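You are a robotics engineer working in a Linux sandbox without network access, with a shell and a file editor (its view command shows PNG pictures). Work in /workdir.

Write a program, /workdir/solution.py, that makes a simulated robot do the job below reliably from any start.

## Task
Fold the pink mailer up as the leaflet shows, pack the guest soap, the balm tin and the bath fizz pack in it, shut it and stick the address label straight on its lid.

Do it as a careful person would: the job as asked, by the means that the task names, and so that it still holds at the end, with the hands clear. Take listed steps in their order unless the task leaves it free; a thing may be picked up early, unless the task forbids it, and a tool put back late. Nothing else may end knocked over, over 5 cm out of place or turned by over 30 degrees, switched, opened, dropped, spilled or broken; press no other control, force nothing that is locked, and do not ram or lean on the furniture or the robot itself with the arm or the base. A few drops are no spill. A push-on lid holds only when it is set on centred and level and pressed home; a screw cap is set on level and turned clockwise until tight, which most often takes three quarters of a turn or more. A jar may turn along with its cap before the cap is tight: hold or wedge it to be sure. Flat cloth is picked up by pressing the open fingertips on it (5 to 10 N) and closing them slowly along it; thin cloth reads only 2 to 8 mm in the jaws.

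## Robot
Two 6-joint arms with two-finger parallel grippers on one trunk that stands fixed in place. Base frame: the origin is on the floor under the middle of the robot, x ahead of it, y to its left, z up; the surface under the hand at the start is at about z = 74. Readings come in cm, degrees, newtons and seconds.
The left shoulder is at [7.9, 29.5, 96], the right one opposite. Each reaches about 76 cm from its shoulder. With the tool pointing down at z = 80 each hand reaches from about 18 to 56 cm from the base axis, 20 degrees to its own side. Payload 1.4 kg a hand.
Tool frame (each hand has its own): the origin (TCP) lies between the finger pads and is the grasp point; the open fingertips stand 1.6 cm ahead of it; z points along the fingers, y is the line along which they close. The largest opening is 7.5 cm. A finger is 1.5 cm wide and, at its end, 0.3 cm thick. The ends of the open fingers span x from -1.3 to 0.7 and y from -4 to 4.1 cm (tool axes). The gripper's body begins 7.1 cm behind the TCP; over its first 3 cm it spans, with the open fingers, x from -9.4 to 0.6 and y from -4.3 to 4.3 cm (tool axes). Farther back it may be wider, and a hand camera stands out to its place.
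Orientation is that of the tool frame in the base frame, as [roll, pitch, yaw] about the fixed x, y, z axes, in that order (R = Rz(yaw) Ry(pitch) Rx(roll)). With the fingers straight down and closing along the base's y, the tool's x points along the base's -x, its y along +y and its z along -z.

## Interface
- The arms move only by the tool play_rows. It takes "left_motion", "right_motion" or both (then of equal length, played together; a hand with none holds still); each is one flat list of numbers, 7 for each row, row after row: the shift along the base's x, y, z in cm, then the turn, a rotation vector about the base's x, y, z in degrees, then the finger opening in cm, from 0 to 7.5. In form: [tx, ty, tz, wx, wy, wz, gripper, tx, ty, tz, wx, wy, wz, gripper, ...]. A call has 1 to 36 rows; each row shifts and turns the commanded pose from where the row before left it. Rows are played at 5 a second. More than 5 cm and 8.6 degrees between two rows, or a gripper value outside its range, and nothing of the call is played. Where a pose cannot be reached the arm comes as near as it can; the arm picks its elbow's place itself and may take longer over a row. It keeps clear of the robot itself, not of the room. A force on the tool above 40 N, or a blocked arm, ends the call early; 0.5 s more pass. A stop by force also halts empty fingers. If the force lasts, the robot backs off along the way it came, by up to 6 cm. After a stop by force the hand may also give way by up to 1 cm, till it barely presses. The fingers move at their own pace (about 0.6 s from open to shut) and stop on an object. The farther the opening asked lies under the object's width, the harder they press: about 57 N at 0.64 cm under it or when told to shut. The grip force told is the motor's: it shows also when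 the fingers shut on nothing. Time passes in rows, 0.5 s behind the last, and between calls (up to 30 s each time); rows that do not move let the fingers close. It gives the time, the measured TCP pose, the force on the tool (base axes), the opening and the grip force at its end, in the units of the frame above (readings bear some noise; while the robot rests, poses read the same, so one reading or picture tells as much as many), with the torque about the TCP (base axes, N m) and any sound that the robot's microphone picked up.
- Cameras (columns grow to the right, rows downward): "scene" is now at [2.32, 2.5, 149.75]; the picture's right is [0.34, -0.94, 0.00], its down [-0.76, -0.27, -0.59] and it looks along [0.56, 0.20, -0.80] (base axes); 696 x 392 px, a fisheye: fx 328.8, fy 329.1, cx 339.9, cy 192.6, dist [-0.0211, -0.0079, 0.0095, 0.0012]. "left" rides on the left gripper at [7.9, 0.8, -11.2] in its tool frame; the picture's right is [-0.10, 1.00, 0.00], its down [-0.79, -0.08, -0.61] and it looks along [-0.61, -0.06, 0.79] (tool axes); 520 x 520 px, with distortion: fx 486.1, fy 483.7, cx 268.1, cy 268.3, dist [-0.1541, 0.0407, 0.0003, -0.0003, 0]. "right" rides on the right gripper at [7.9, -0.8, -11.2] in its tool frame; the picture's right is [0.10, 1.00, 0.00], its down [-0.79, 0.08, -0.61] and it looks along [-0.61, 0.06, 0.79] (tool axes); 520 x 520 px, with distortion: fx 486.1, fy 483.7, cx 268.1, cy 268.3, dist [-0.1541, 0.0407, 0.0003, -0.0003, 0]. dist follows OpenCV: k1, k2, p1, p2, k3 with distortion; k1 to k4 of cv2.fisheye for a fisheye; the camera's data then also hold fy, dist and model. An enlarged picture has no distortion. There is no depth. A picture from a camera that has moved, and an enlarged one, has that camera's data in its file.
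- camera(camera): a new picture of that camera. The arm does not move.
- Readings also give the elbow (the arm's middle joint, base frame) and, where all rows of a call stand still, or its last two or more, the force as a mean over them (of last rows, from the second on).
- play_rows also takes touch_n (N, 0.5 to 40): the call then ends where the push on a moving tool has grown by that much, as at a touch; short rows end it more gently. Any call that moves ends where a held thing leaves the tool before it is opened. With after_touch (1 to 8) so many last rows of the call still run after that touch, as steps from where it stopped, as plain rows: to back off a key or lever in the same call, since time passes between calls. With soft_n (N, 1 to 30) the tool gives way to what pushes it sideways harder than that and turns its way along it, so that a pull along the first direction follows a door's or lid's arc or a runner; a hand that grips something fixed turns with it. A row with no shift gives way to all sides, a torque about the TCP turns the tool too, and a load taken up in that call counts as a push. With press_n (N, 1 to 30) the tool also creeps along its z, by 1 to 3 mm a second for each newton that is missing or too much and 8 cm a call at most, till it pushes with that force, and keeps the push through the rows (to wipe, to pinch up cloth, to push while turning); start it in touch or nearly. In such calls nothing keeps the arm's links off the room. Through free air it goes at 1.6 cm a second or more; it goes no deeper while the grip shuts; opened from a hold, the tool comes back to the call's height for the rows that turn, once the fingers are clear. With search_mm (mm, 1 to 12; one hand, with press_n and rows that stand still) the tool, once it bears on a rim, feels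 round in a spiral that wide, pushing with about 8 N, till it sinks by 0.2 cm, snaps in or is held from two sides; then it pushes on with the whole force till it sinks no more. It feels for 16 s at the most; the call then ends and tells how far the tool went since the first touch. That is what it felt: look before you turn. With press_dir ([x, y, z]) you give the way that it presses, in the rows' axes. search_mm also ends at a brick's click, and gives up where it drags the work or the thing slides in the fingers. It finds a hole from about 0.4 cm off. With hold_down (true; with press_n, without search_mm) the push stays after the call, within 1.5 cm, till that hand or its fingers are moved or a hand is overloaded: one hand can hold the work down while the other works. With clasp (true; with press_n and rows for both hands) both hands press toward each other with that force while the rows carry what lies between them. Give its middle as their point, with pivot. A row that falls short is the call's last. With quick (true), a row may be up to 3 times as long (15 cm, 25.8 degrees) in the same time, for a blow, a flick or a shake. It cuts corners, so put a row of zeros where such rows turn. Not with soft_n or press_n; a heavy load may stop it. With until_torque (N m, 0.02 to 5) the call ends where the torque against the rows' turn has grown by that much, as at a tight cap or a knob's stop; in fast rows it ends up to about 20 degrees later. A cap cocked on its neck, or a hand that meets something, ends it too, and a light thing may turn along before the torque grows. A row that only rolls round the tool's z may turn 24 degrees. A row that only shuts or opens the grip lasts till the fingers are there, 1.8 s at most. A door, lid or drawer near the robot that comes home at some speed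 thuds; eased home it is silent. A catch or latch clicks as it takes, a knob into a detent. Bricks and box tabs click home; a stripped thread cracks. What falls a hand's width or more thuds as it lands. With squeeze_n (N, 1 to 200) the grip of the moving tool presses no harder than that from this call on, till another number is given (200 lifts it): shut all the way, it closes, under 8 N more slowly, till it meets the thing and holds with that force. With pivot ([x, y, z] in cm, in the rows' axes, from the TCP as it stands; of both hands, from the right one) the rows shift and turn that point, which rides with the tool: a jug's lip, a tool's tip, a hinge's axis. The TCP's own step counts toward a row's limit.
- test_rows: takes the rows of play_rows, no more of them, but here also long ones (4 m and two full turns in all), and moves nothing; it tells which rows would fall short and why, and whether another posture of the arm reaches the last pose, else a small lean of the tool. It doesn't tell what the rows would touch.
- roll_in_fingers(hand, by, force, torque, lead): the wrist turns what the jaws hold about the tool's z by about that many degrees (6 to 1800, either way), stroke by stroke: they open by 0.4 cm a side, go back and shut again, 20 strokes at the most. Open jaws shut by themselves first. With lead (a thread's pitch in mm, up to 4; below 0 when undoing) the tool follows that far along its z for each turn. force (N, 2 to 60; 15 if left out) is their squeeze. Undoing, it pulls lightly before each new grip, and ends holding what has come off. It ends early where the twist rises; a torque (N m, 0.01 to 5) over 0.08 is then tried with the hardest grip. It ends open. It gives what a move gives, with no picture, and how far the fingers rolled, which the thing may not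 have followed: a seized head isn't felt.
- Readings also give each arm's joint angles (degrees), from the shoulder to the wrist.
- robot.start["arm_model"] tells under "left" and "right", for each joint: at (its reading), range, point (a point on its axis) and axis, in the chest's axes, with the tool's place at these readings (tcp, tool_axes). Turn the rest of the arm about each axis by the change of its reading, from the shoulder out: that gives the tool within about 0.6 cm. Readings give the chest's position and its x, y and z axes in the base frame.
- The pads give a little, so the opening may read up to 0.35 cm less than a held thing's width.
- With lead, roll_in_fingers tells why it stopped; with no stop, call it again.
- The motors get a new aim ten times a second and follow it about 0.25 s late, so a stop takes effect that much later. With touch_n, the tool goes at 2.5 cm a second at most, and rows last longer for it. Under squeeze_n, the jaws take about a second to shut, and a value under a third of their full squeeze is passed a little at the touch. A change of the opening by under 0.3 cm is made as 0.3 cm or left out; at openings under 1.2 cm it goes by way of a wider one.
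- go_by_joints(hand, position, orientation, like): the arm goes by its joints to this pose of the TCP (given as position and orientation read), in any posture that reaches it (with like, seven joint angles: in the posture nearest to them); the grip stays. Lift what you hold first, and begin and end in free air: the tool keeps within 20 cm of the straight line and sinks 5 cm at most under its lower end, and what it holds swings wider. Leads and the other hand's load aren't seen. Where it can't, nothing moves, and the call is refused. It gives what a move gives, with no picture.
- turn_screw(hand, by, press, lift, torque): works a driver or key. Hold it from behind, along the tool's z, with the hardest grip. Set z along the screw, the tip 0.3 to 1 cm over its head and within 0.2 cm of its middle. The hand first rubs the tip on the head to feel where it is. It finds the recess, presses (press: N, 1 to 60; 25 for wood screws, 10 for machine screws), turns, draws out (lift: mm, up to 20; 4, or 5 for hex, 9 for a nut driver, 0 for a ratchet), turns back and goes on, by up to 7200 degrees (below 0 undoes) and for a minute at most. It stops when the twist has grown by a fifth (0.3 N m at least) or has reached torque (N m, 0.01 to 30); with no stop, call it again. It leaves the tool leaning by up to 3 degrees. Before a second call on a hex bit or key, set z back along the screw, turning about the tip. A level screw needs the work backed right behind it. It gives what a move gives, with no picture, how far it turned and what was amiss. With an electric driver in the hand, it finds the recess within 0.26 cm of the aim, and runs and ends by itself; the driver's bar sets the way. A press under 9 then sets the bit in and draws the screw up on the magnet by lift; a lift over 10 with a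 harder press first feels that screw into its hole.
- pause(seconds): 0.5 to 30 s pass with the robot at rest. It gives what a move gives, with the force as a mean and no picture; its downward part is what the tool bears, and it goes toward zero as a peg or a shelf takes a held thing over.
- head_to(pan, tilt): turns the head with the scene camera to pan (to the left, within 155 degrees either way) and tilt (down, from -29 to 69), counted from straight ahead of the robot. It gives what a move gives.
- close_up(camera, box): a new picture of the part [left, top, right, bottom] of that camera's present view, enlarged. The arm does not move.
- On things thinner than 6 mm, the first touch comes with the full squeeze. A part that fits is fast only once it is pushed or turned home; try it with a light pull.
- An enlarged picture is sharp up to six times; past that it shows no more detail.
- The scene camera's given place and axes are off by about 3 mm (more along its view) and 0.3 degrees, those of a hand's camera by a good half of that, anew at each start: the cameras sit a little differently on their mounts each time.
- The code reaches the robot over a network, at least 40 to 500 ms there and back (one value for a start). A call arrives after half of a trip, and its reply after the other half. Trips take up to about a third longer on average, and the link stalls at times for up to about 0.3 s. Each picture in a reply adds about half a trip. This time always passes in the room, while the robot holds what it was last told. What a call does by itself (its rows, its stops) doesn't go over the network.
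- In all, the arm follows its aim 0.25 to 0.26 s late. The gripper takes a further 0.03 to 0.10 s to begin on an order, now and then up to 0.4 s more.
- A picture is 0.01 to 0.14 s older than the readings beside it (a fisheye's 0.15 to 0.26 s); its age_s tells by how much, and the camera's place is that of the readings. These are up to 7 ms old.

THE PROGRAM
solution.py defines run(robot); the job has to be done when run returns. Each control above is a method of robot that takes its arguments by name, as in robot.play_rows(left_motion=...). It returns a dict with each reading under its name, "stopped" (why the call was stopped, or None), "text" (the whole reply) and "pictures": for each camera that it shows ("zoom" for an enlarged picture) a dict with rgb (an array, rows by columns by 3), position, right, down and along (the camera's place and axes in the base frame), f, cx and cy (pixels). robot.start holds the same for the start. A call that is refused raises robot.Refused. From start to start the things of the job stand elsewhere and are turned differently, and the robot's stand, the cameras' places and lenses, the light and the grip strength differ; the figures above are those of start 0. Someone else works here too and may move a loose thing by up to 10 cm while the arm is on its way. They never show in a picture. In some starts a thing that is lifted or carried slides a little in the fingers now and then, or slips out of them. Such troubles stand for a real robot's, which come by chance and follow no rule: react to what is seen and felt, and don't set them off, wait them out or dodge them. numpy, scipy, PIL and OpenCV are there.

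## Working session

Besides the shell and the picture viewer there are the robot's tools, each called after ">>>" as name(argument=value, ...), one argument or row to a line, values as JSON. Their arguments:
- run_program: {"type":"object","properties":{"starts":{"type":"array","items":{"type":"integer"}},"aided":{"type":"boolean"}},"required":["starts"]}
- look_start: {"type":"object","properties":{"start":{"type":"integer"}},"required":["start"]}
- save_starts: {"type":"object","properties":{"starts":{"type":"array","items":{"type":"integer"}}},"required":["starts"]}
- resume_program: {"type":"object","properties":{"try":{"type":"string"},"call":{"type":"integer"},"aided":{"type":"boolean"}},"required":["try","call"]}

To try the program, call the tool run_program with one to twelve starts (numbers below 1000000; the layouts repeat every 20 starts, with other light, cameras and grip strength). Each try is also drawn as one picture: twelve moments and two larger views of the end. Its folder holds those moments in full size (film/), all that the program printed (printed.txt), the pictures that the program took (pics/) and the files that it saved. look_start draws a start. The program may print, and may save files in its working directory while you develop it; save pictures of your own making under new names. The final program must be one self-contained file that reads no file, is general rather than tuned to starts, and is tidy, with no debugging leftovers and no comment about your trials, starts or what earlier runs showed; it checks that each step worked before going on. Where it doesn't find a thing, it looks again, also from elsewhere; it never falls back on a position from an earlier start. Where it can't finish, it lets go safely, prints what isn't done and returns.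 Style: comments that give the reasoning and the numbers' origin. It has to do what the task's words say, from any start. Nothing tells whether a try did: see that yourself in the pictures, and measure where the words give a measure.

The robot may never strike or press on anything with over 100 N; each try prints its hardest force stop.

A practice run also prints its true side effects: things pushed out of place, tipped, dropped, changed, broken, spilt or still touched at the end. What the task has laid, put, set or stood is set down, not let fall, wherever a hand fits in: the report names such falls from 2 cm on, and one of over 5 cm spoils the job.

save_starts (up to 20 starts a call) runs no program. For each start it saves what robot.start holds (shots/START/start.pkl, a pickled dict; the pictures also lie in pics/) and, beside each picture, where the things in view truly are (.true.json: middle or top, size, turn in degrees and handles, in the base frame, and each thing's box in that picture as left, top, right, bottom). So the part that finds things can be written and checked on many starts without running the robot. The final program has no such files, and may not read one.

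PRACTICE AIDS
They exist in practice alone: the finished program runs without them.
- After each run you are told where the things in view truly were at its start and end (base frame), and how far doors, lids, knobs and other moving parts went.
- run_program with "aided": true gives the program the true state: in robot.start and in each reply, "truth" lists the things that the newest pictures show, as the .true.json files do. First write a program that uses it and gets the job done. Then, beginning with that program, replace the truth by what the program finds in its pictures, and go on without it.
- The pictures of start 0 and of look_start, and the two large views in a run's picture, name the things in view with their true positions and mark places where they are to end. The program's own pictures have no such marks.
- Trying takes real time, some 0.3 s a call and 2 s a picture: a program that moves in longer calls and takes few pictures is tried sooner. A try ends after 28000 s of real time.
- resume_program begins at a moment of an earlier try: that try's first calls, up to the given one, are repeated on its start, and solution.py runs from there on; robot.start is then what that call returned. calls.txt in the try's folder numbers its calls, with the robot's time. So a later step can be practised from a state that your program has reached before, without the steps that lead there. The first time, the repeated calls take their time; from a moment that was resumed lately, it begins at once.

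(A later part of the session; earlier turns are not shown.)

```bash
cd /workdir && cat dev/e_job.py
```

```text
PAD = np.array([-0.5, 0, 0.3])
CREASE = 1.35
BERTHS = {"guest soap": (2.9, -2.2, 0.9, 42), "bath fizz pack": (0.3, 3.6, 0.7, 34), "balm tin": (-2.0, -2.2, 0, 28)}
LABEL_SPOT = pose(p=(0, -1.8, 5.4))


def cosd(deg):
    return np.cos(np.radians(deg))


def sind(deg):
    return np.sin(np.radians(deg))


def jaws(camera, lean=0, roll=0):
    """Tool axes: from fingers straight down with the camera toward that heading, the hand leans to the camera's side
    (the pads keep their planes) and rolls to the left of it (one fingertip rises over the other)."""
    return rot(Z, camera) @ rot(X, -roll) @ rot(Y, lean) @ np.diag([1., -1, -1])


def fingertip(R, toward, width):
    """The lowest corner of the fingertip that lies toward a direction, on its pad."""
    return np.array([-np.clip(4 * R[2, 0], -0.6, 0.6), np.sign(R[:, 1] @ toward) * width / 2, 1.6])


def raised(T, by):
    return pose(p=by * Z) @ T


class Steps(Watch):
    def at(self, p, R, point=TIP):
        return self.box @ tool(p, R, point)

    def land(self, hand, T, width, push):
        """Set the fingertips down at T. The last 6 mm are made by the push alone, so that it comes out right wherever they touch."""
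        rise = jacobian(hand, ik(hand, T)[0], TIP + push.force[3:])[2]
        hover = Push(0.006 / (rise @ np.radians(rise / STIFFNESS)) * Z, TIP + push.force[3:])
        self.approach(hand, (raised(T, 7), width))
        self.go(hand, BRISK, (raised(T, 0.7), hover), SLOW, T, width, Push(), push)

    def hold(self, hand, u, v, R, force=20, width=OPEN):
        point, self.holder = fingertip(R, X, 0), hand
        self.land(hand, self.at((u, v, CARD), R, point), width, Push(-force * Z, point))

    def grasp(self, hand, what, thinnest, thickest, **how):
        self.go(hand, 0, rest=3, **how)
        if not thinnest <= self.arm[hand].width <= thickest:
            raise Failed(f"the {what} is not in the fingers")

    def let_go(self, hand, *path):
        """Take the push off where the hand really is, so that it does not flick the card, and leave."""
        now = self.arm[hand].now
        self.go(hand, (raised(now, 0.3), Push()), BRISK, raised(now, 2), *path)

    def follow(self, hand, path, stride=1.5, limit=5.0):
        """Push along a path of (pose, opening, push). The wrist yields by about 1 cm for each newton, so the hand goes
        by strides from where it has really got to, and adds force while it lags. Gives the index that it has reached."""
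        arm = self.arm[hand]
        spots = np.array([apply(T, push.point) for T, _, push in path])
        run = np.r_[0, np.cumsum(np.linalg.norm(np.diff(spots, axis=0), axis=1))]
        reached, aimed, extra, last = 0, 0, 0.0, len(path) - 1
        for _ in range(5 + int(1.6 * run[-1] / stride)):
            T, width, push = path[aimed]
            along = unit(push.force[:3])
            self.go(hand, (T, width, Push(push.force[:3] + extra * along, push.point)), speed=8, rest=0)
            tip = apply(arm.now, push.point)
            reached = np.linalg.norm(spots - tip, axis=1).argmin()
            lag = (spots[aimed] - tip) @ along
            if aimed == last and (lag < 0.4 or extra > 2):
                return last
            extra = np.clip(extra + lag, -0.8 * np.linalg.norm(push.force[:3]), limit)
            aimed = max(aimed, min(last, np.searchsorted(run, run[reached] + stride)))
        return reached

    def drag(self, goal, spots, heading):
        """Both hands press on the flat blank and slide it toward goal. It clings to the table as much as to the fingertips,
        so it follows only 60% of their way; after 8 cm they would leave their panels."""
        starts = apply(self.box, [(*spot, CARD) for spot in spots])
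        whole = np.linalg.norm(apply(goal @ inv(self.box), starts) - starts, axis=1).max()
        goal, paths = blend(self.box, goal, 1 / np.ceil(whole / 8)), {}
        for hand, start, end in zip(HANDS, starts, apply(goal @ inv(self.box), starts)):
            R, way = jaws(SIDE[hand] * heading, np.interp(start[0], (25, 55), (15, 40))), (end - start) / 0.6
            point = fingertip(R, X, 0)
            self.land(hand, tool(start - 0.2 * way, R, point), 2, Push(-7 * Z, point))
            paths[hand] = [Pace(max(2, np.linalg.norm(way) / 2)), Push(3.3 * unit(way) - 7 * Z, point), tool(start + 0.8 * way, R, point)]
        self.move(paths, rest=2)
        self.box = goal
        self.move({hand: [(raised(arm.now, 0.3), Push()), BRISK, raised(arm.now, 7)] for hand, arm in self.arm.items()}, rest=0)
        self.park(*HANDS)
        self.look()

    def flick(self, hand, spot, out, R, turns):
        """Crease a flat flap: a fingertip on the table is drawn against the cut edge and takes it up by friction.
        turns gives the angles to reach; its last panel bears the spot."""
        point, panel = fingertip(R, out, 4.2), list(turns)[-1]

        def step(share):
            F = panel_poses({name: share * angle for name, angle in turns.items()})[panel]
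            return self.at(apply(F, (*spot, -CARD / 2) - 0.2 * out), R, point), Push((self.box @ F)[:3, :3] @ (share * Z - 5 * out), point)

        T, push = step(0)
        wide = fingertip(R, out, 6.6)
        self.land(hand, self.at((*spot, 0) + out, R, wide), 6.6, Push(-4.5 * Z, wide))
        self.go(hand, (T, 4.2, Push(push.force[:3] - 4.5 * Z, point)), 4.2, rest=0)
        self.go(hand, Pace(4), push, *map(step, np.linspace(0.12, 1, 8)), rest=2)
        self.go(hand, STEADY, (raised(step(0.85)[0], 1.5), Push()), rest=0)

    def sweep(self, hand, hinge, out, span, attitude, start, end):
        """Fold a raised flap right over: the outer finger's pad raises it by its edge, then the fingertip presses it down.
        For each angle of the flap, attitude gives the tool's axes, the opening and how far the fingertip reaches past the edge."""
        def spoke(angle):
            return out * cosd(angle) + Z * sind(angle)

        def step(angle):
            R, width, overlap = attitude(angle)
            point, length, slope = fingertip(R, out, width), 5.35, 90 - np.degrees(np.arcsin(abs(R[2, 1])))
            square = max(angle, min(80, slope + 10))
            tip = length * spoke(angle) - overlap * spoke(max(angle, slope)) + CARD * angle / 180 * Z
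            lever = np.interp(angle, (slope - 10, slope + 10), (length, 3.75)) * cosd(square - angle)
            return self.at(hinge + tip, R, point), width, Push(self.box[:3, :3] @ spoke(square + 90) * CREASE * span / lever, point)

        self.follow(hand, [step(angle) for angle in np.arange(start, end + 1, 2.0)])

    def fold_back_ear(self, hand):
        s, other, ear = SIDE[hand], OTHER[hand], hand + " back ear"
        R = jaws(180, 4, -8 * s)
        point = fingertip(R, s * Y, 2.6)
        self.hold(other, 2.8, -7 * s, jaws(-90 * s, 36), 20, 0)
        if self.angles[ear] < 20:
            self.flick(hand, (8, s * 13.8), s * Y, R, {ear: 70})
        self.go(hand, TRAVEL, (self.at((8, s * 14.7, 7.3), R, point), 2.6), STEADY, self.at((8, s * 14.7, 0.8), R, point), rest=0)
        self.sweep(hand, (8.0, s * 8.48, 0), s * Y, 4.85, lambda angle: (R, 2.6, np.interp(angle, (20, 45, 90), (1.3, 2.2, 1.6))), 22, 170)
        self.let_go(hand, raised(self.arm[hand].goal, 8))
        self.angles[ear] = 92
        self.let_go(other, self.at((1.5, -9 * s, 9), jaws(-100 * s, 25)))
        self.park(*HANDS)
        self.look(ear)

    def stroke(self, hand, place, stay=False):
        """The hand takes its upright back ear and turns the back wall up with it, as far as the hand can lean."""
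        start, wall, ear, arm = self.box, self.angles["back"], hand + " back ear", self.arm[hand]

        def ear_pose(box, angle):
            return box @ panel_poses({"back": angle, ear: 90})[ear]

        def grasp(lean):
            return self.at(apply(ear_pose(np.eye(4), wall), (min(8.7, 7.4 + wall / 25), 12.4 * SIDE[hand], 0)), jaws(180, lean), PAD)

        def carried(angle, height, share=1):
            short = pose(p=21 * min(0, cosd(36) - cosd(angle)) * X) @ place
            return raised(ear_pose(blend(start, short, min(1, share)), angle) @ grip, height)

        lean = max(-12, wall - 48) if stay else -12
        while ik(hand, grasp(lean))[1] < 5 and lean < 15:
            lean += 2
        self.approach(hand, (raised(grasp(lean + 12), 4.5), 3.5))
        self.go(hand, STEADY, raised(grasp(lean + 8), 2), grasp(lean), rest=2)
        self.grasp(hand, ear, 0.1, 0.6)
        grip = inv(ear_pose(start, wall)) @ arm.now
        top = min(wall + 50 - lean, 86)
        self.go(hand, STEADY, *(carried(angle, 1.0, (angle - wall) / 40) for angle in np.linspace(wall + 5, top, 6)))
        if stay:
            self.box, self.angles["back"], self.holder = place, 87, hand
            self.go(hand, STEADY, raised(ear_pose(place, 90) @ grip, 0.5), (ear_pose(place, 93) @ grip, Push(-12 * Z, PAD)), (ear_pose(place, 87) @ grip, Push(-8 * Z, PAD)))
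        else:
            self.angles["back"] = rest = 0.54 * top - 9
            self.go(hand, STEADY, *(carried(angle, 0.5) for angle in np.linspace(top, rest, 4)))
            self.box = arm.goal @ inv(ear_pose(pose(p=0.5 * Z), rest) @ grip)
            self.go(hand, 3.5, raised(arm.goal, 3))
        self.look("back")

    def fold_front(self, hand):
        s, other = SIDE[hand], OTHER[hand]
        leaning, hinge = jaws(-120 * s, 40, 15 * s), np.array([-5.65, 3.7 * s, 0])

        def attitude(angle):
            lean, roll, width, overlap = (np.interp(angle, (20, 50, 95, 135), marks) for marks in
                                          ((14, 14, 24, 34), (29, 29, 22, 22), (5, 5, 3.5, 2), (1.3, 2.2, 2.2, 1.6)))
            return jaws(87 * s, lean, roll * s), width, overlap

        def on_lid(change):
            lid = panel_poses({"back": self.angles["back"] + change})["lid"]
            return self.at(apply(lid, (14.5, -2 * s, CARD / 2)), leaning, fingertip(leaning, X, 0))

        def under(u, z):
            R, width, _ = attitude(0)
            return self.at((u, hinge[1], z), R, fingertip(R, -X, width)), width

        way = self.at((-11, 15 * s, 9), jaws(90 * s, 25, 8 * s)), under(-11.5, 6), STEADY, under(-11.5, 3)
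        if self.angles["front"] < 18:
            self.approach(other, (raised(on_lid(20), 5), 0))
            self.go(other, BRISK, on_lid(10), SLOW, on_lid(-13))
            self.go(hand, TRAVEL, *way, under(-9.4, 0.8))
            self.go(other, SLOW, on_lid(5), rest=0)
            self.hold(other, 2.2, -0.3 * s, leaning, 24, 0)
        else:
            self.hold(other, 2.2, -0.3 * s, leaning, 24, 0)
            self.go(hand, TRAVEL, *way, under(-11.5, 1.2))
        self.sweep(hand, hinge, -X, 17.2, attitude, max(22, self.angles["front"] - 15), 150)
        self.go(hand, 2, rest=20)
        self.let_go(hand, raised(self.arm[hand].goal, 7))
        self.angles.update({"front": 85, "left front ear": -8, "right front ear": -8})
        self.park(hand)
        self.let_go(other, raised(self.arm[other].now, 9))
        self.park(other)
        self.look("front", "left front ear", "right front ear", "back")

    def fold_front_ear(self, hand):
        s, other = SIDE[hand], OTHER[hand]
        hinge, first, last = np.array([-5.65, s * 8.48, 1.8]), pose(jaws(115 * s, 20, -8 * s)), pose(jaws(100 * s, 45, -6 * s))

        def step(angle):
            spoke, across = np.array([sind(angle), s * cosd(angle), 0]), np.array([cosd(angle), -s * sind(angle), 0])
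            R = blend(first, last, np.clip(angle / 160, 0, 1))[:3, :3]
            return self.at(hinge + 3.4 * spoke - 0.7 * across, R), 0, Push(self.box[:3, :3] @ across * CREASE * 4.85 / 3.4)

        self.hold(other, -4.4, -4.3 * s, jaws(-100 * s, 30, -2 * s), 18, 0)
        start = self.angles[hand + " front ear"] - 25
        self.go(hand, TRAVEL, (raised(step(start)[0], 6), 0), STEADY, *(step(angle)[0] for angle in np.linspace(start, 40, 6)), rest=0)
        self.follow(hand, [step(angle) for angle in np.arange(40, 180, 3.0)], stride=2.5)
        self.angles[hand + " front ear"] = 92
        self.go(hand, (step(170)[0], Push()), *(step(angle)[0] for angle in (140, 110, 70)), BRISK, raised(step(70)[0], 7))
        self.let_go(other, raised(self.arm[other].now, 9))
        self.park(*HANDS)
        self.look(hand + " front ear")

    def stand_front(self, hand, heading=150, lean=25):
        s = SIDE[hand]
        R = jaws(heading * s, lean)
        self.go(hand, TRAVEL, (self.at((-9, 6 * s, 10), R), 0), BRISK, self.at((-9.3, 6 * s, 4.2), R), STEADY,
                (self.at((-6.2, 6 * s, 4.2), R), Push(3 * self.box[:3, 0])), 0, (self.at((-8, 6 * s, 4.5), R), Push()), BRISK, self.at((-8, 10 * s, 10), R))
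        self.angles["front"] = 85

    def hold_wall(self, hand, u=0, z=2.8, lean=38):
        T = self.at((float(u), SIDE[hand] * 8.48, float(z)), jaws(180, float(lean)), PAD)
        self.approach(hand, (raised(T, 6), 3.4))
        self.go(hand, BRISK, T)
        self.grasp(hand, "side wall", 0.5, 1.3)
        self.holder = hand
        self.go(hand, Push(-12 * Z, PAD))
        self.look()

    def leave(self, hand, width=4):
        arm = self.arm[hand]
        self.go(hand, (arm.now, Push()), width, width, BRISK, raised(arm.now, 6), squeeze_n=200)

    def roll_side(self, hand):
        s, other = SIDE[hand], OTHER[hand]
        arm, holder, clicks = self.arm[hand], self.arm[other], self.clicks
        held, before = holder.goal, holder.now

        def step(out, z, roll, width, inward=0, up=0):
            R = jaws(180, 35, -s * roll)
            point = fingertip(R, -s * Y, width)
            return self.at((-0.3, s * out, z), R, point), width, Push(self.box[:3, :3] @ (0, -s * inward, up), point)

        panels = hand + " outer", hand + " top", hand + " inner"
        flat = self.angles[panels[0]] < 25
        self.angles.update(zip(panels, (49, 51, 61)))
        if flat:
            self.go(hand, TRAVEL, step(21.5, 8, 15, 0), BRISK, step(22, 2.5, 25, 0))
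            self.go(other, self.box @ about((0, -9 * s, 0), X, 8 * s) @ inv(self.box) @ held)
            self.go(hand, step(20.5, 1.7, 28, 0), step(18.3, 1.7, 28, 0))
            self.move({other: [held], hand: [step(18, 1.7, 28, 0, 1.5, 0.5)]})
            self.box = pose(p=(holder.now - before)[:3, 3] * (1, 1, 0)) @ self.box
            marks = [(17.6, 1.9, 28, 0, 1, 1.2), (15.5, 4.2, 28, 0, 1.3, 1.1), (12.5, 6.8, 25, 2, 1.4, 0.4), (9.6, 7.8, 22, 4, 2.5, -0.3), (7.2, 8, 20, 5, 3, -1.5),
                     (5.4, 7.2, 18, 5.2, 2.2, -2.6)]
        else:
            self.go(hand, TRAVEL, step(13, 12, 25, 5), BRISK, step(12, 5.8, 35, 5))
            marks = [(11, 5.8, 35, 5, 1, 0), (7.3, 6.4, 30, 5, 2, 0), (5, 6.2, 22, 5, 2.5, -1)]
        marks = np.array(marks + [(4.7, 5.7, 15, 5, 1.2, -3.4), (4.7, 4, 12, 4.5, 0.3, -4.5), (5.4, 2.4, 7, 3.7, 0, -6), (6.2, 1.5, 1, 2.9, -0.5, -6)])
        self.follow(hand, [step(*(a + t * (b - a))) for a, b in zip(marks, marks[1:]) for t in np.linspace(0.125, 1, 8)], stride=2.5, limit=2)
        self.go(hand, step(7, 2.3, 0, 2), SLOW, step(8.5, 2.8, 0, 0), rest=0, squeeze_n=30)
        self.grasp(hand, "side wall", 0.5, 1.3)
        self.go(hand, 0, 0, SLOW, step(8.5, 2.4, 0, 0, 0, -8), step(8.5, 1.4, 0, 0, 0, -14), rest=4, squeeze_n=8)
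        self.go(hand, (arm.now, Push()), 2.5, 2.5, BRISK, raised(arm.now, 7), squeeze_n=200)
        if self.clicks < clicks + 2:
            R = jaws(180, 35)
            point = fingertip(R, X, 0)
            ridge = self.at((0, apply(inv(self.box) @ arm.now, TIP)[1], 5.55), R, point)
            self.go(hand, raised(ridge, 1.5), 0, 0, SLOW, ridge, Push(-5 * Z, point), Push(-12 * Z, point))
            self.let_go(hand)
        if self.clicks == clicks:
            raise Failed("the tabs did not click")
        self.angles.update(zip(panels, (90, 84, 95)))
        self.rolled += (hand,)
        self.park(hand)
        self.look()

    def shift(self, hand, place):
        """The hand that holds a wall sets the box elsewhere."""
        arm = self.arm[hand]
        if apart(self.box, place) > 1.5:
            T = place @ inv(self.box) @ arm.goal
            self.go(hand, (raised(arm.goal, 0.5), Push()), BRISK, raised(T, 0.5), STEADY, T, Push(-12 * Z, PAD))
            self.box = place
            self.look()

    def gift_grip(self, name, place, turn=0, roll=0, lean=0):
        _, _, ahead, usual = BERTHS[name]
        R = jaws(180, usual + lean, roll)
        return place @ pose(rot(Z, turn)) @ tool((-ahead, 0, 0.55 + 3 * sind(abs(roll))), R, fingertip(R, X, 0))

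    def take_gift(self, name, attitude):
        arm, width = self.arm["left"], GIFTS[name][1]
        T = self.gift_grip(name, self.places[name], *attitude)
        self.go("left", TRAVEL, (raised(T, 7), OPEN), BRISK, raised(T, 3.5), rest=2)
        gift = self.confirm("left", name, self.places[name])
        T = self.gift_grip(name, gift, *attitude)
        self.things.pop(name)
        self.go("left", STEADY, raised(T, 2.7), rest=2)
        drift = T[:3, 1] * ((arm.now - arm.goal)[:3, 3] @ T[:3, 1])
        self.go("left", SLOW, pose(p=-0.7 * drift) @ T, rest=2)
        if arm.now[2, 3] > T[2, 3] + 0.7:
            raise Failed(f"a finger came down on the {name}")
        self.grasp("left", name, width - 0.6, width + 0.4, squeeze_n=12)
        self.taken, self.in_hand = T, inv(arm.now) @ gift
        self.in_hand[1, 3] = (inv(T) @ gift)[1, 3]
        arm.carried = [apply(self.in_hand, BODIES[name])]
        self.go("left", STEADY, raised(T, 2), BRISK, raised(T, 4), rest=0)

    def lay_gift(self, name):
        arm, width = self.arm["left"], GIFTS[name][1] + 0.5

        def berth():
            return self.box @ pose(p=(*BERTHS[name][:2], CARD))

        for _ in range(3):
            self.go("left", CARRY, raised(self.gift_grip(name, berth()), 7))
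            if self.look() < 1:
                break
        if arm.width < 1:
            raise Failed(f"the {name} has slipped out of the fingers")
        foot = apply(inv(arm.now), self.confirm("left", name, arm.now @ self.in_hand)[:3, 3])
        T = tool(berth()[:3, 3], self.gift_grip(name, berth())[:3, :3], foot)
        self.go("left", STEADY, raised(T, 6), raised(T, 1), SLOW, (T, Push(-Z)), rest=2)
        arm.carried, self.places[name] = (), berth()
        self.go("left", (arm.now, Push()), width, width, STEADY, raised(arm.now, 3), BRISK, raised(arm.now, 8), squeeze_n=200)

    def on_flap(self, spot, out, upright, force):
        """Gives the function that sets a finger on a flap of the upright lid, whose hinge is at spot."""
        axis = np.cross(out, -X)

        def step(finger, angle, turn, width, share, radius, bend=0):
            point = fingertip(upright, finger, width)
            tip = apply(panel_poses(self.angles)["lid"], spot) - bend * X + radius * rot(axis, angle) @ out
            return self.at(tip, rot(axis, turn) @ upright, point), width, Push(share * self.box[:3, :3] @ force, point)

        return step

    def twist(self, hand, step, start, share):
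        """A push on a flap would bend the lid instead, so its crease is begun by a twist; then the outer finger pushes it past square."""
        turn = min(78, start + 10)
        self.approach(hand, step(X, start - 12, min(78, start + 24), 4, 0, 7.5))
        self.go(hand, STEADY, step(X, start - 35, turn, 4, 0, 3.4), step(X, start, turn, 0, 0, 2.8), 0, 0,
                *(step(X, angle, angle, 0, share, 2.8) for angle in np.linspace(min(78, start + 15), 78, 4)), step(X, 80, 78, 3, 0.8, 3), 3, rest=0)
        self.follow(hand, [step(X, angle, 78, 3, 1, 3) for angle in range(90, 111, 4)], limit=2.5)
        self.go(hand, 3, rest=10)

    def fold_wing(self, hand):
        s, wing = SIDE[hand], hand + " wing"
        step = self.on_flap((17.2, s * 7.7, 0), s * Y, jaws(s * 90, 58), (0.5, -3.1 * s, 0))

        def poke(angle):
            turn, width, share, bend = (np.interp(angle, (60, 80, 100, 120, 160), marks) for marks in
                                        ((6, 0, 0, 0, 0), (5, 4.9, 4.5, 3.6, 2), (0.1, 0.3, 0.6, 1, 1), (0, 0.4, 0.4, -0.2, 0)))
            return step(-X, angle, turn, width, share, 2.9, bend)

        if self.angles[wing] < 45:
            self.twist(hand, step, self.angles[wing], 0)
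            self.go(hand, step(X, 70, 70, 3, 0, 3), step(X, 50, 60, 3, 0, 7), BRISK, step(-X, 40, 20, 6, 0, 7))
            self.angles[wing] = 60
            self.look(wing)
        else:
            self.go(hand, TRAVEL, step(-X, 40, 20, 6, 0, 7), rest=0)
        self.go(hand, step(-X, 48, 12, 6, 0, 2.9))
        self.follow(hand, [poke(angle) for angle in range(65, 143, 3)], stride=1.5, limit=2)
        self.angles[wing] = 143
        self.go(hand, SLOW, step(-X, 147, 0, 2.83, 0, 4.9), rest=20)
        self.go(hand, step(-X, 125, 0, OPEN, 0, 7.3), OPEN, BRISK, step(-X, 55, 0, OPEN, 0, 7.3))
        self.angles[wing] = 86
        self.look(wing)

    def on_ridge(self, lid, lean, width, force=0, depth=2, behind=0):
        """The left hand astride the lid's end, its far finger on the lid and its near one on the tuck."""
        upright = jaws(90, 48)
        point = fingertip(upright, X, width)
        spot = apply(panel_poses({"back": 90, "lid": lid})["lid"], (21.96 - depth, 1.5, -CARD / 2 - behind))
        return self.at(spot, rot(-Y, lean) @ upright, point), width, Push(-force * Z, point)

    def fold_tuck(self):
        step, right = self.on_flap((21.96, -3.8, 0), Z, jaws(-90, 48), (1.3, 0, -4)), self.arm["right"]
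        self.twist("right", step, self.angles["tuck"], 1.2)
        self.angles["tuck"] = 115
        self.look("lid", "tuck")
        if apply(right.now, TIP + right.push[3:])[2] > self.table + 16.2:
            raise Failed("the tuck has not bent")
        lid = self.angles["lid"]
        self.go("left", TRAVEL, self.on_ridge(lid, 0, 4.6, 0, -4, 1.2), STEADY, self.on_ridge(lid, 0, 4.6, 0, 1, 1.2),
                SLOW, self.on_ridge(lid, 0, 3.8, 1, 2, 0.4), self.on_ridge(2, 0, 2.9, 1.5))
        back = pose(p=self.box[:3, :3] @ (-4, -2, 0.8)) @ right.now
        self.go("right", (right.now, Push()), STEADY, back, BRISK, pose(p=-6 * self.box[:3, 1]) @ raised(back, 3), rest=0)
        self.park("right")
        self.angles["tuck"] = 127
        self.look("lid", "tuck")

    def close(self):
        step = self.on_ridge
        self.go("left", SLOW, step(2, 0, 2.9, 1.5), STEADY, *(step(lid, lid, 2.9, 1.8 + lid / 70) for lid in range(10, 61, 10)),
                SLOW, step(66, 61, 3.1, 2.6), step(71, 58, 3.4, 2.6))
        self.angles.update(back=90, lid=90, tuck=89)
        self.go("left", SLOW, step(73, 42, 4.2, 2.6), step(75, 22, 4.6, 3), step(90, 15, 4.6, 4), step(90, 15, 4.6, 12), rest=5)
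        self.let_go("left", raised(self.arm["left"].now, 12))
        self.park("left")
        self.look("lid", "tuck")

    def label_grip(self, label, side, turn, pitch):
        return label @ tool((-3, 0, 0), rot(Y, pitch) @ rot(Z, turn) @ np.c_[side * Y, side * Z, X])

    def take_label(self, attitude):
        def held(u, z):
            return self.label_grip(label @ pose(p=(u, 0, z)), *attitude)

        label = self.places[LABEL]
        self.go("right", TRAVEL, (held(-5, 2), 3.4), rest=2)
        if apart(label, self.find(LABEL)) > 1.5:
            raise Failed("the label has been moved")
        self.go("right", STEADY, held(-2, 0), SLOW, held(0, 0), rest=2)
        self.go("right", (held(0, 0.3), 1.2), 0, 0, 0, SLOW, held(0, 2), held(0.7, 4), held(0.7, 7), BRISK, held(0, 11))

    def stick_label(self, attitude):
        spot, arm, R = self.box @ LABEL_SPOT, self.arm["right"], jaws(100, 45)
        point, pitch, skew = fingertip(R, X, 0), attitude[-1], np.eye(4)

        def held(rise, z=0):
            return self.label_grip(spot @ pose(p=(7.5 - 7.5 * cosd(rise), 0, 7.5 * sind(rise) + z)) @ inv(skew), *attitude)

        def press(u):
            self.land("left", spot @ tool((u, 0, 0), R, point), 2, Push(-7 * Z, point))

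        for _ in range(3):
            self.go("right", CARRY, held(pitch, 6), STEADY, held(pitch, 3))
            moved, spot = self.look(), self.box @ LABEL_SPOT
            if moved < 1:
                break
        expected = arm.now @ inv(self.label_grip(np.eye(4), *attitude[:2], 0))
        skew = inv(expected) @ self.confirm("scene", LABEL, expected)
        self.go("right", SLOW, held(pitch, 1.5), *map(held, np.linspace(pitch, 5, 4)))
        press(2.5)
        self.go("right", SLOW, (held(5, 0.3), 1.4), 1.4, pose(p=-3.7 * spot[:3, 0]) @ held(5, 0.3), rest=0)
        self.go("right", BRISK, raised(arm.goal, 3), rest=0)
        self.park("right")
        self.let_go("left")
        press(-2.2)
        self.let_go("left", raised(self.arm["left"].now, 8))
        self.park("left")
        self.look()
        self.places[LABEL] = self.confirm("scene", LABEL, self.box @ LABEL_SPOT)
```

```bash
cd /workdir && cat dev/f_plan.py dev/d_watch.py
```

```text
def near_hand(place):
    return "left" if place[1, 3] > -1 else "right"


class Job(Steps):
    def best(self, options, trial):
        """The option, of (cost, option) pairs, with which a trial has reach and room at the least cost."""
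        least, chosen = np.inf, None
        for cost, option in sorted(options, key=lambda pair: pair[0]):
            if cost >= least:
                break
            rehearsal = Rehearsal(self, least - cost)
            try:
                trial(rehearsal, option)
                least, chosen = cost + rehearsal.trouble, option
                shown = rehearsal.lacks  #dev
                if cost <= .5 and least > cost + .5: print('   nominal', self.stage, round(cost, 1), {k: round(float(v), 1) for k, v in shown.items() if v > 0})  #dev
            except NoRoom:
                pass
        if chosen is None:
            raise Failed("there is no way to reach it")
        if least > .9: print('   best', self.stage, round(least, 1), (*chosen[0][:2, 3].tolist(), round(yaw_of(chosen[0])), chosen[1]) if np.shape(chosen[0]) == (4, 4) else chosen, {k: round(float(v), 1) for k, v in shown.items() if v > 0})  #dev
        return chosen

    def site(self, x, y, work, hands=(None,)):
        """The place nearest to (x, y), and the hand, that suit work(job, place, hand). The present place is preferred."""
        def trial(job, option):
            job.park(*HANDS)
            work(job, *option)

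        def cost(place):
            far = np.linalg.norm((place[0, 3] - x, (place[1, 3] - y) / 1.5, yaw_of(place) / 2)) / 4
            return far * far / 2 if place is self.box else far + 0.5

        places = [level(x + dx, y + dy, self.table, turn) for dx in range(-8, 7, 2) for dy in range(-12, 13, 2) for turn in (0, -10, 10)]
        return self.best([(cost(place), (place, hand)) for place in places + [self.box] for hand in hands], trial)

    def until(self, done, what, step, *arguments, tries=4):
        for _ in range(tries):
            if done():
                return
            try:
                step(*arguments)
            except Failed as why:
                print(f"{what}: {why}")
                self.back_off()
        if not done():
            raise Failed("could not " + what)

    def back_off(self):
        """Put back what is carried and take both hands away, the one that holds the mailer down last."""
        left = self.arm["left"]
        if len(left.carried) and left.width > 1:
            self.go("left", STEADY, raised(left.now, max(0, self.table + 9 - left.now[2, 3])), CARRY, raised(self.taken, 5), SLOW, self.taken)
        left.carried = ()
        for hand in sorted(HANDS, key=lambda hand: hand == self.holder):
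            if apply(self.arm[hand].now, TIP)[2] < self.table + 20:
                self.leave(hand, OPEN if self.arm[hand].width > 0.1 else 0)
            self.park(hand)
        self.holder = None
        self.look(*(name for name, angle in self.angles.items() if angle > 10 or name in ("front", "left back ear", "right back ear")))

    def folded(self, panel, least):
        return lambda: self.angles[panel] > least

    def lay_out(self):
        def work(job, place, hand):
            job.box = place
            for hand in HANDS:
                job.fold_back_ear(hand)
            job.stroke(near_hand(place), place)

        def slide():
            spots = {(0, 14.5): 0, (3, 9): 0.5, (-3, 9): 0.5, (15, 6): 1}
            options = [(spots[a] + spots[b] + abs(heading - 115) / 60, ((a, (b[0], -b[1])), heading)) for a in spots for b in spots for heading in (70, 95, 115, 140)]
            self.drag(place, *self.best(options, lambda job, option: job.drag(place, *option)))

        place, _ = self.site(32, 0, work)
        self.until(lambda: apart(self.box, place) < 1.8, "lay the mailer out", slide, tries=7)

    def back_ear(self, hand):
        self.lay_out()
        self.fold_back_ear(hand)

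    def back_ears(self):
        for hand in HANDS:
            self.until(self.folded(hand + " back ear", 78), f"fold the {hand} back ear", self.back_ear, hand)

    def carry_for(self, work, hands):
        """Carry the mailer by a back ear to where work(job, hand) has room, which also raises the back wall. Gives that hand."""
        def there(job, place, hand):
            job.box, job.angles["back"] = place, 36
            work(job, hand)
            job.stroke(near_hand(place), pose(p=4 * X) @ place, stay=True)

        for _ in range(4):
            place, hand = self.site(38, 0, there, hands)
            if apart(self.box, place) < 1.5 and self.angles["back"] > 29:
                self.park(hand)
                return hand
            self.stroke(near_hand(place), place)
        raise Failed("the back wall does not rise")

    def front_wall(self):
        def work(job, hand):
            job.fold_front(hand)
            for hand in HANDS:
                job.fold_front_ear(hand)

        self.fold_front(self.carry_for(work, ("right", "left")))

    def front_ear(self, hand):
        self.fold_front_ear(self.carry_for(Job.fold_front_ear, (hand,)))

    def front(self):
        self.until(self.folded("front", 70), "raise the front wall", self.front_wall)
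        for hand in ("right", "left"):
            self.until(self.folded(hand + " front ear", 75), f"fold the {hand} front ear", self.front_ear, hand)

    def walls(self):
        self.until(lambda: len(self.rolled) == 2, "roll the side walls", self.sides, tries=5)

    def sides(self):
        def work(job, place, holder):
            if job.rolled:
                job.hold_wall(holder)
            else:
                job.stroke(holder, place, stay=True)
            job.shift(holder, place)
            hand = OTHER[holder]
            attitudes = [((150 - heading) / 60 + (25 - lean) / 30, (heading, lean)) for heading in (150, 125, 100) for lean in (25, 15)]
            job.stand_front(hand, *(self.best(attitudes, lambda job, o: job.stand_front(hand, *o)) if job is self else ()))
            job.roll_side(hand)
            if holder not in job.rolled:
                job.hold_wall(hand)
                job.leave(holder)
                job.roll_side(holder)

        work(self, *self.site(41, 0, work, self.rolled or HANDS))

    def set_for_packing(self):
        def work(job, place, hand):
            job.box = place
            for name, size in GIFTS.items():
                job.go("left", size[1], job.gift_grip(name, place @ pose(p=(*BERTHS[name][:2], CARD))))

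        self.park(OTHER[self.holder])
        self.shift(self.holder, self.site(42, -4, work)[0])
        self.leave(self.holder)
        self.park(*HANDS)
        self.look()

    def pack(self, name):
        self.find(name)
        if self.packed(name):
            return
        turns = range(0, 360, 30 if name == "balm tin" else 180)
        gift = self.places[name]
        options = [(abs(roll) / 8 + abs(lean) / 8 + abs(ik("left", self.gift_grip(name, gift, turn))[0][5]) / 200, (turn, roll, lean))
                   for turn in turns for roll in range(-18, 19, 3) for lean in (0, -8, 8, -16)]
        self.take_gift(name, self.best(options, lambda job, attitude: job.take_gift(name, attitude)))
        self.lay_gift(name)
        self.park("left")
        self.look()
        self.find(name)

    def packed(self, name):
        return within(self.box, self.places[name], 4.5, 6)

    def pack_all(self):
        for name in GIFTS:
            self.until(lambda: self.packed(name), f"pack the {name}", self.pack, name, tries=5)
            self.things.pop(name, None)

    def wing(self, hand):
        holder, grip = OTHER[hand], (-1.5, 4.4, 44)

        def work(job, place, _):
            job.box = place
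            job.hold_wall(holder, *grip)
            job.fold_wing(hand)
            if hand == "right":
                job.park(*HANDS)
                job.shut()
            else:
                job.park("right")
                job.hold_wall("left", *grip)

        self.hold_wall(holder, *grip)
        self.shift(holder, self.site(44, -3, work)[0])
        self.until(self.folded(hand + " wing", 79), f"fold the {hand} wing", self.fold_wing, hand)
        self.leave(holder)
        self.park(*HANDS)
        self.look()

    def shut(self):
        self.fold_tuck()
        self.close()

    def label(self):
        self.find(LABEL)
        options = [(abs(turn - 20 * side) / 60 + abs(first - 33) / 12 + abs(second - 33) / 12, (side, turn, first, second))
                   for side in (1, -1) for turn in side * np.arange(-90, 31, 10) for first in (25, 33, 41, 49, 57) for second in (33, 41, 49)]
        side, turn, first, second = self.best(options, lambda job, o: (job.take_label(o[:3]), job.stick_label(o[:2] + o[3:])))
        self.take_label((side, turn, first))
        self.stick_label((side, turn, second))


class NoRoom(Exception):
    pass


class Rehearsal(Job):
    """Goes through steps in thought, and sums how many cm of room they lack. It gives up beyond a bound."""

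    def __init__(self, job, bound):
        self.__dict__.update(job.__dict__, arm={hand: copy.copy(arm) for hand, arm in job.arm.items()}, angles=dict(job.angles), things=dict(job.things))
        self.bound, self.lacks, self.trouble = bound, {}, 0

    def lack(self, what, amount):
        if amount > 0: what += ':' + next(f.name for f in __import__('traceback').extract_stack()[::-1][2:] if f.name not in ('go', 'approach', 'follow', 'land', 'let_go')) if DEBUG else ''  #dev
        self.lacks[what] = max(self.lacks.get(what, 0), amount)
        self.trouble = sum(self.lacks.values())
        if self.trouble >= self.bound:
            raise NoRoom

    def rooted(self, body):
        """What rests on the table is continued far down, so that an overlap of flat things is measured sideways."""
        return np.r_[body, body[body[:, 2] < self.table + 1] - 30 * Z]

    def move(self, paths, **options):
        self.clicks += 1
        card = list(panel_bodies(self.box, self.angles).values())
        things, mailer, trunk = Fences(map(self.rooted, self.things.values())), Fences(card), Fences([TRUNK])
        for name, gap in zip(self.things, things.gaps(map(self.rooted, card)).min(0)):
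            self.lack(name.split()[0], 1 - gap)
        for hand, path in paths.items():
            arm = self.arm[hand]
            for item in path:
                for goal in item if isinstance(item, tuple) else [item]:
                    if isinstance(goal, Push):
                        arm.push = goal.force
                    elif np.isscalar(goal):
                        arm.grip = arm.width = goal
                    elif not isinstance(goal, Pace):
                        arm.q, margin = ik(hand, goal)
                        self.lack("reach", np.inf if margin < 1 else (5 - margin) / 2)
                parts = arm_parts(hand, arm.q, arm.grip)
                self.lack("trunk", 2 * (1.8 - trunk.gaps(arm_parts(hand, arm.q + arm.yielding(arm.q, arm.push), arm.grip)).min()))
                self.lack("mailer", -mailer.gaps(parts[7:]).min())
                self.lack("table", self.table + 0.7 - min(part[:, 2].min() for part in parts[6:]))
                for name, gap in zip(self.things, things.gaps(parts[2:]).min(0)):
                    self.lack(name.split()[0], 1 - gap)
            arm.q_read = arm.q - arm.error(arm.q)

    def look(self, *loose):
        return 0

    def find(self, name):
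        return self.places[name]

    def confirm(self, camera, name, expected):
        return expected

    def grasp(self, hand, what, thinnest, thickest, **how):
        self.arm[hand].grip = self.arm[hand].width = thinnest


class Watch(Rig):
    """Keeps track of the mailer (box, angles), of the things to handle (places) and of all that is in the way (things)."""

    def hiding(self):
        return [part for arm in self.arm.values() for part in arm.parts]

    def look(self, *loose):
        """Find the mailer anew, with the angles of the loose panels. Gives how far it is from where it was expected."""
        expected = self.box
        for radius in (21, 21, 40, 21):
            likeness = Likeness(self.zoom(apply(self.box, (4, 0, 3)), radius), self.wood["scene"], self.hiding())
            before, (self.box, angles) = self.box, likeness.fit(self.box, self.angles, loose)
            if radius < 30 and apart(before, self.box) < 6 and likeness.share(self.box, angles) > 0.6:
                self.angles = angles
                return apart(expected, self.box)
        raise Failed("the mailer is not to be seen")

    def approach(self, hand, *path):
        """Bring a hand near the mailer. Unless the other one holds it, someone may have moved it meanwhile."""
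        self.go(hand, TRAVEL, *path, rest=0)
        if self.arm[OTHER[hand]].goal[2, 3] > self.table + 20 and self.look() > 1.5:
            raise Failed("the mailer has been moved")

    def support(self, name, place):
        """The height of what a thing lies on at that place."""
        if name == LABEL:
            return self.table + 7.5
        if self.board is None or within(self.board, place, 11.5, 6):
            return self.table + 0.8
        return self.table + CARD * within(self.box, place, 5.6, 8.8)

    def note(self, name, place):
        self.places[name] = place
        self.things["feeder" if name == LABEL else name] = apply(place, FEEDER if name == LABEL else BODIES[name])
        return place

    def find(self, name):
        """Look for a thing where it was last, then all over the table, then with the head turned."""
        def guesses():
            if name in self.places:
                yield self.places[name]
            high = 0.7 * BODIES[name][:, 2].max()
            for pan, tilt in ((0, 58), (25, 52), (-25, 52), (0, 67), (0, 58)):
                for guess in candidates(self.overview(pan, tilt), self.wood["scene"], name, self.table + (7.5 if name == LABEL else 0.8) + high):
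                    yield guess

        for guess in guesses():
            view = self.zoom(guess[:3, 3], 9)
            guess = level(*guess[:2, 3], self.support(name, guess), yaw_of(guess))
            place, share = match_thing(view, self.wood["scene"], name, guess, (0, 60, 120), hiding=self.hiding())
            if share > (0.65 if name == LABEL else 0.35):
                return self.note(name, place)
        raise Failed(f"the {name} is not to be seen")

    def confirm(self, camera, name, expected):
        """Where a camera sees a thing near its expected place. What the hand's own camera sees is free of the arm's errors."""
        if camera == "scene":
            place, share = match_thing(self.zoom(expected[:3, 3], 9), self.wood[camera], name, expected, hiding=self.hiding())
        else:
            place, share = match_thing(self.hand_view(camera), self.wood[camera], name, expected, rise=0.3, hiding=self.arm[camera].parts[:4])
        if share < 0.35 or np.linalg.norm((place - expected)[:3, 3]) > 3:
            raise Failed(f"the {name} is not where it was")
        return pose(expected[:3, :3], place[:3, 3]) if name == "balm tin" else place

    def survey(self):
        """Find the gifts, the label, and strip by strip the near edge of whatever stands at the back of the table."""
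        x, y = np.meshgrid(np.arange(40, 85, 0.5), np.arange(-42, 58, 0.5), indexing="ij")
        soap, fizz, tin, _ = (self.find(name)[:3, 3] for name in BODIES)
        self.board = level(*np.median([soap, fizz, tin], axis=0)[:2], self.table, np.degrees(np.arctan2(*(soap - fizz)[1::-1])))
        self.things["board"] = apply(self.board, BOARD)
        view = self.zoom((55, 0, self.table), 58)
        known = cv2.dilate(shadow(view, self.things.values()), np.ones((17, 17)))
        clutter = (colours(view.rgb, self.wood["scene"])["clutter"] > known).astype(np.uint8)
        clutter = cv2.morphologyEx(view.from_above(x, y, self.table, clutter), cv2.MORPH_OPEN, np.ones((3, 3)))
        for k in range(0, x.shape[1], 8):
            if (rows := np.flatnonzero(clutter[:, k:k + 8].any(1))).size:
                self.things[f"clutter {k}"] = np.array([(x[rows[0], 0] + back, y[0, k] + left, self.table + up)
                                                        for back, up in ((0, 0), (0, 2), (3, 7), (16, 27), (20, 0)) for left in (0, 4)])
```

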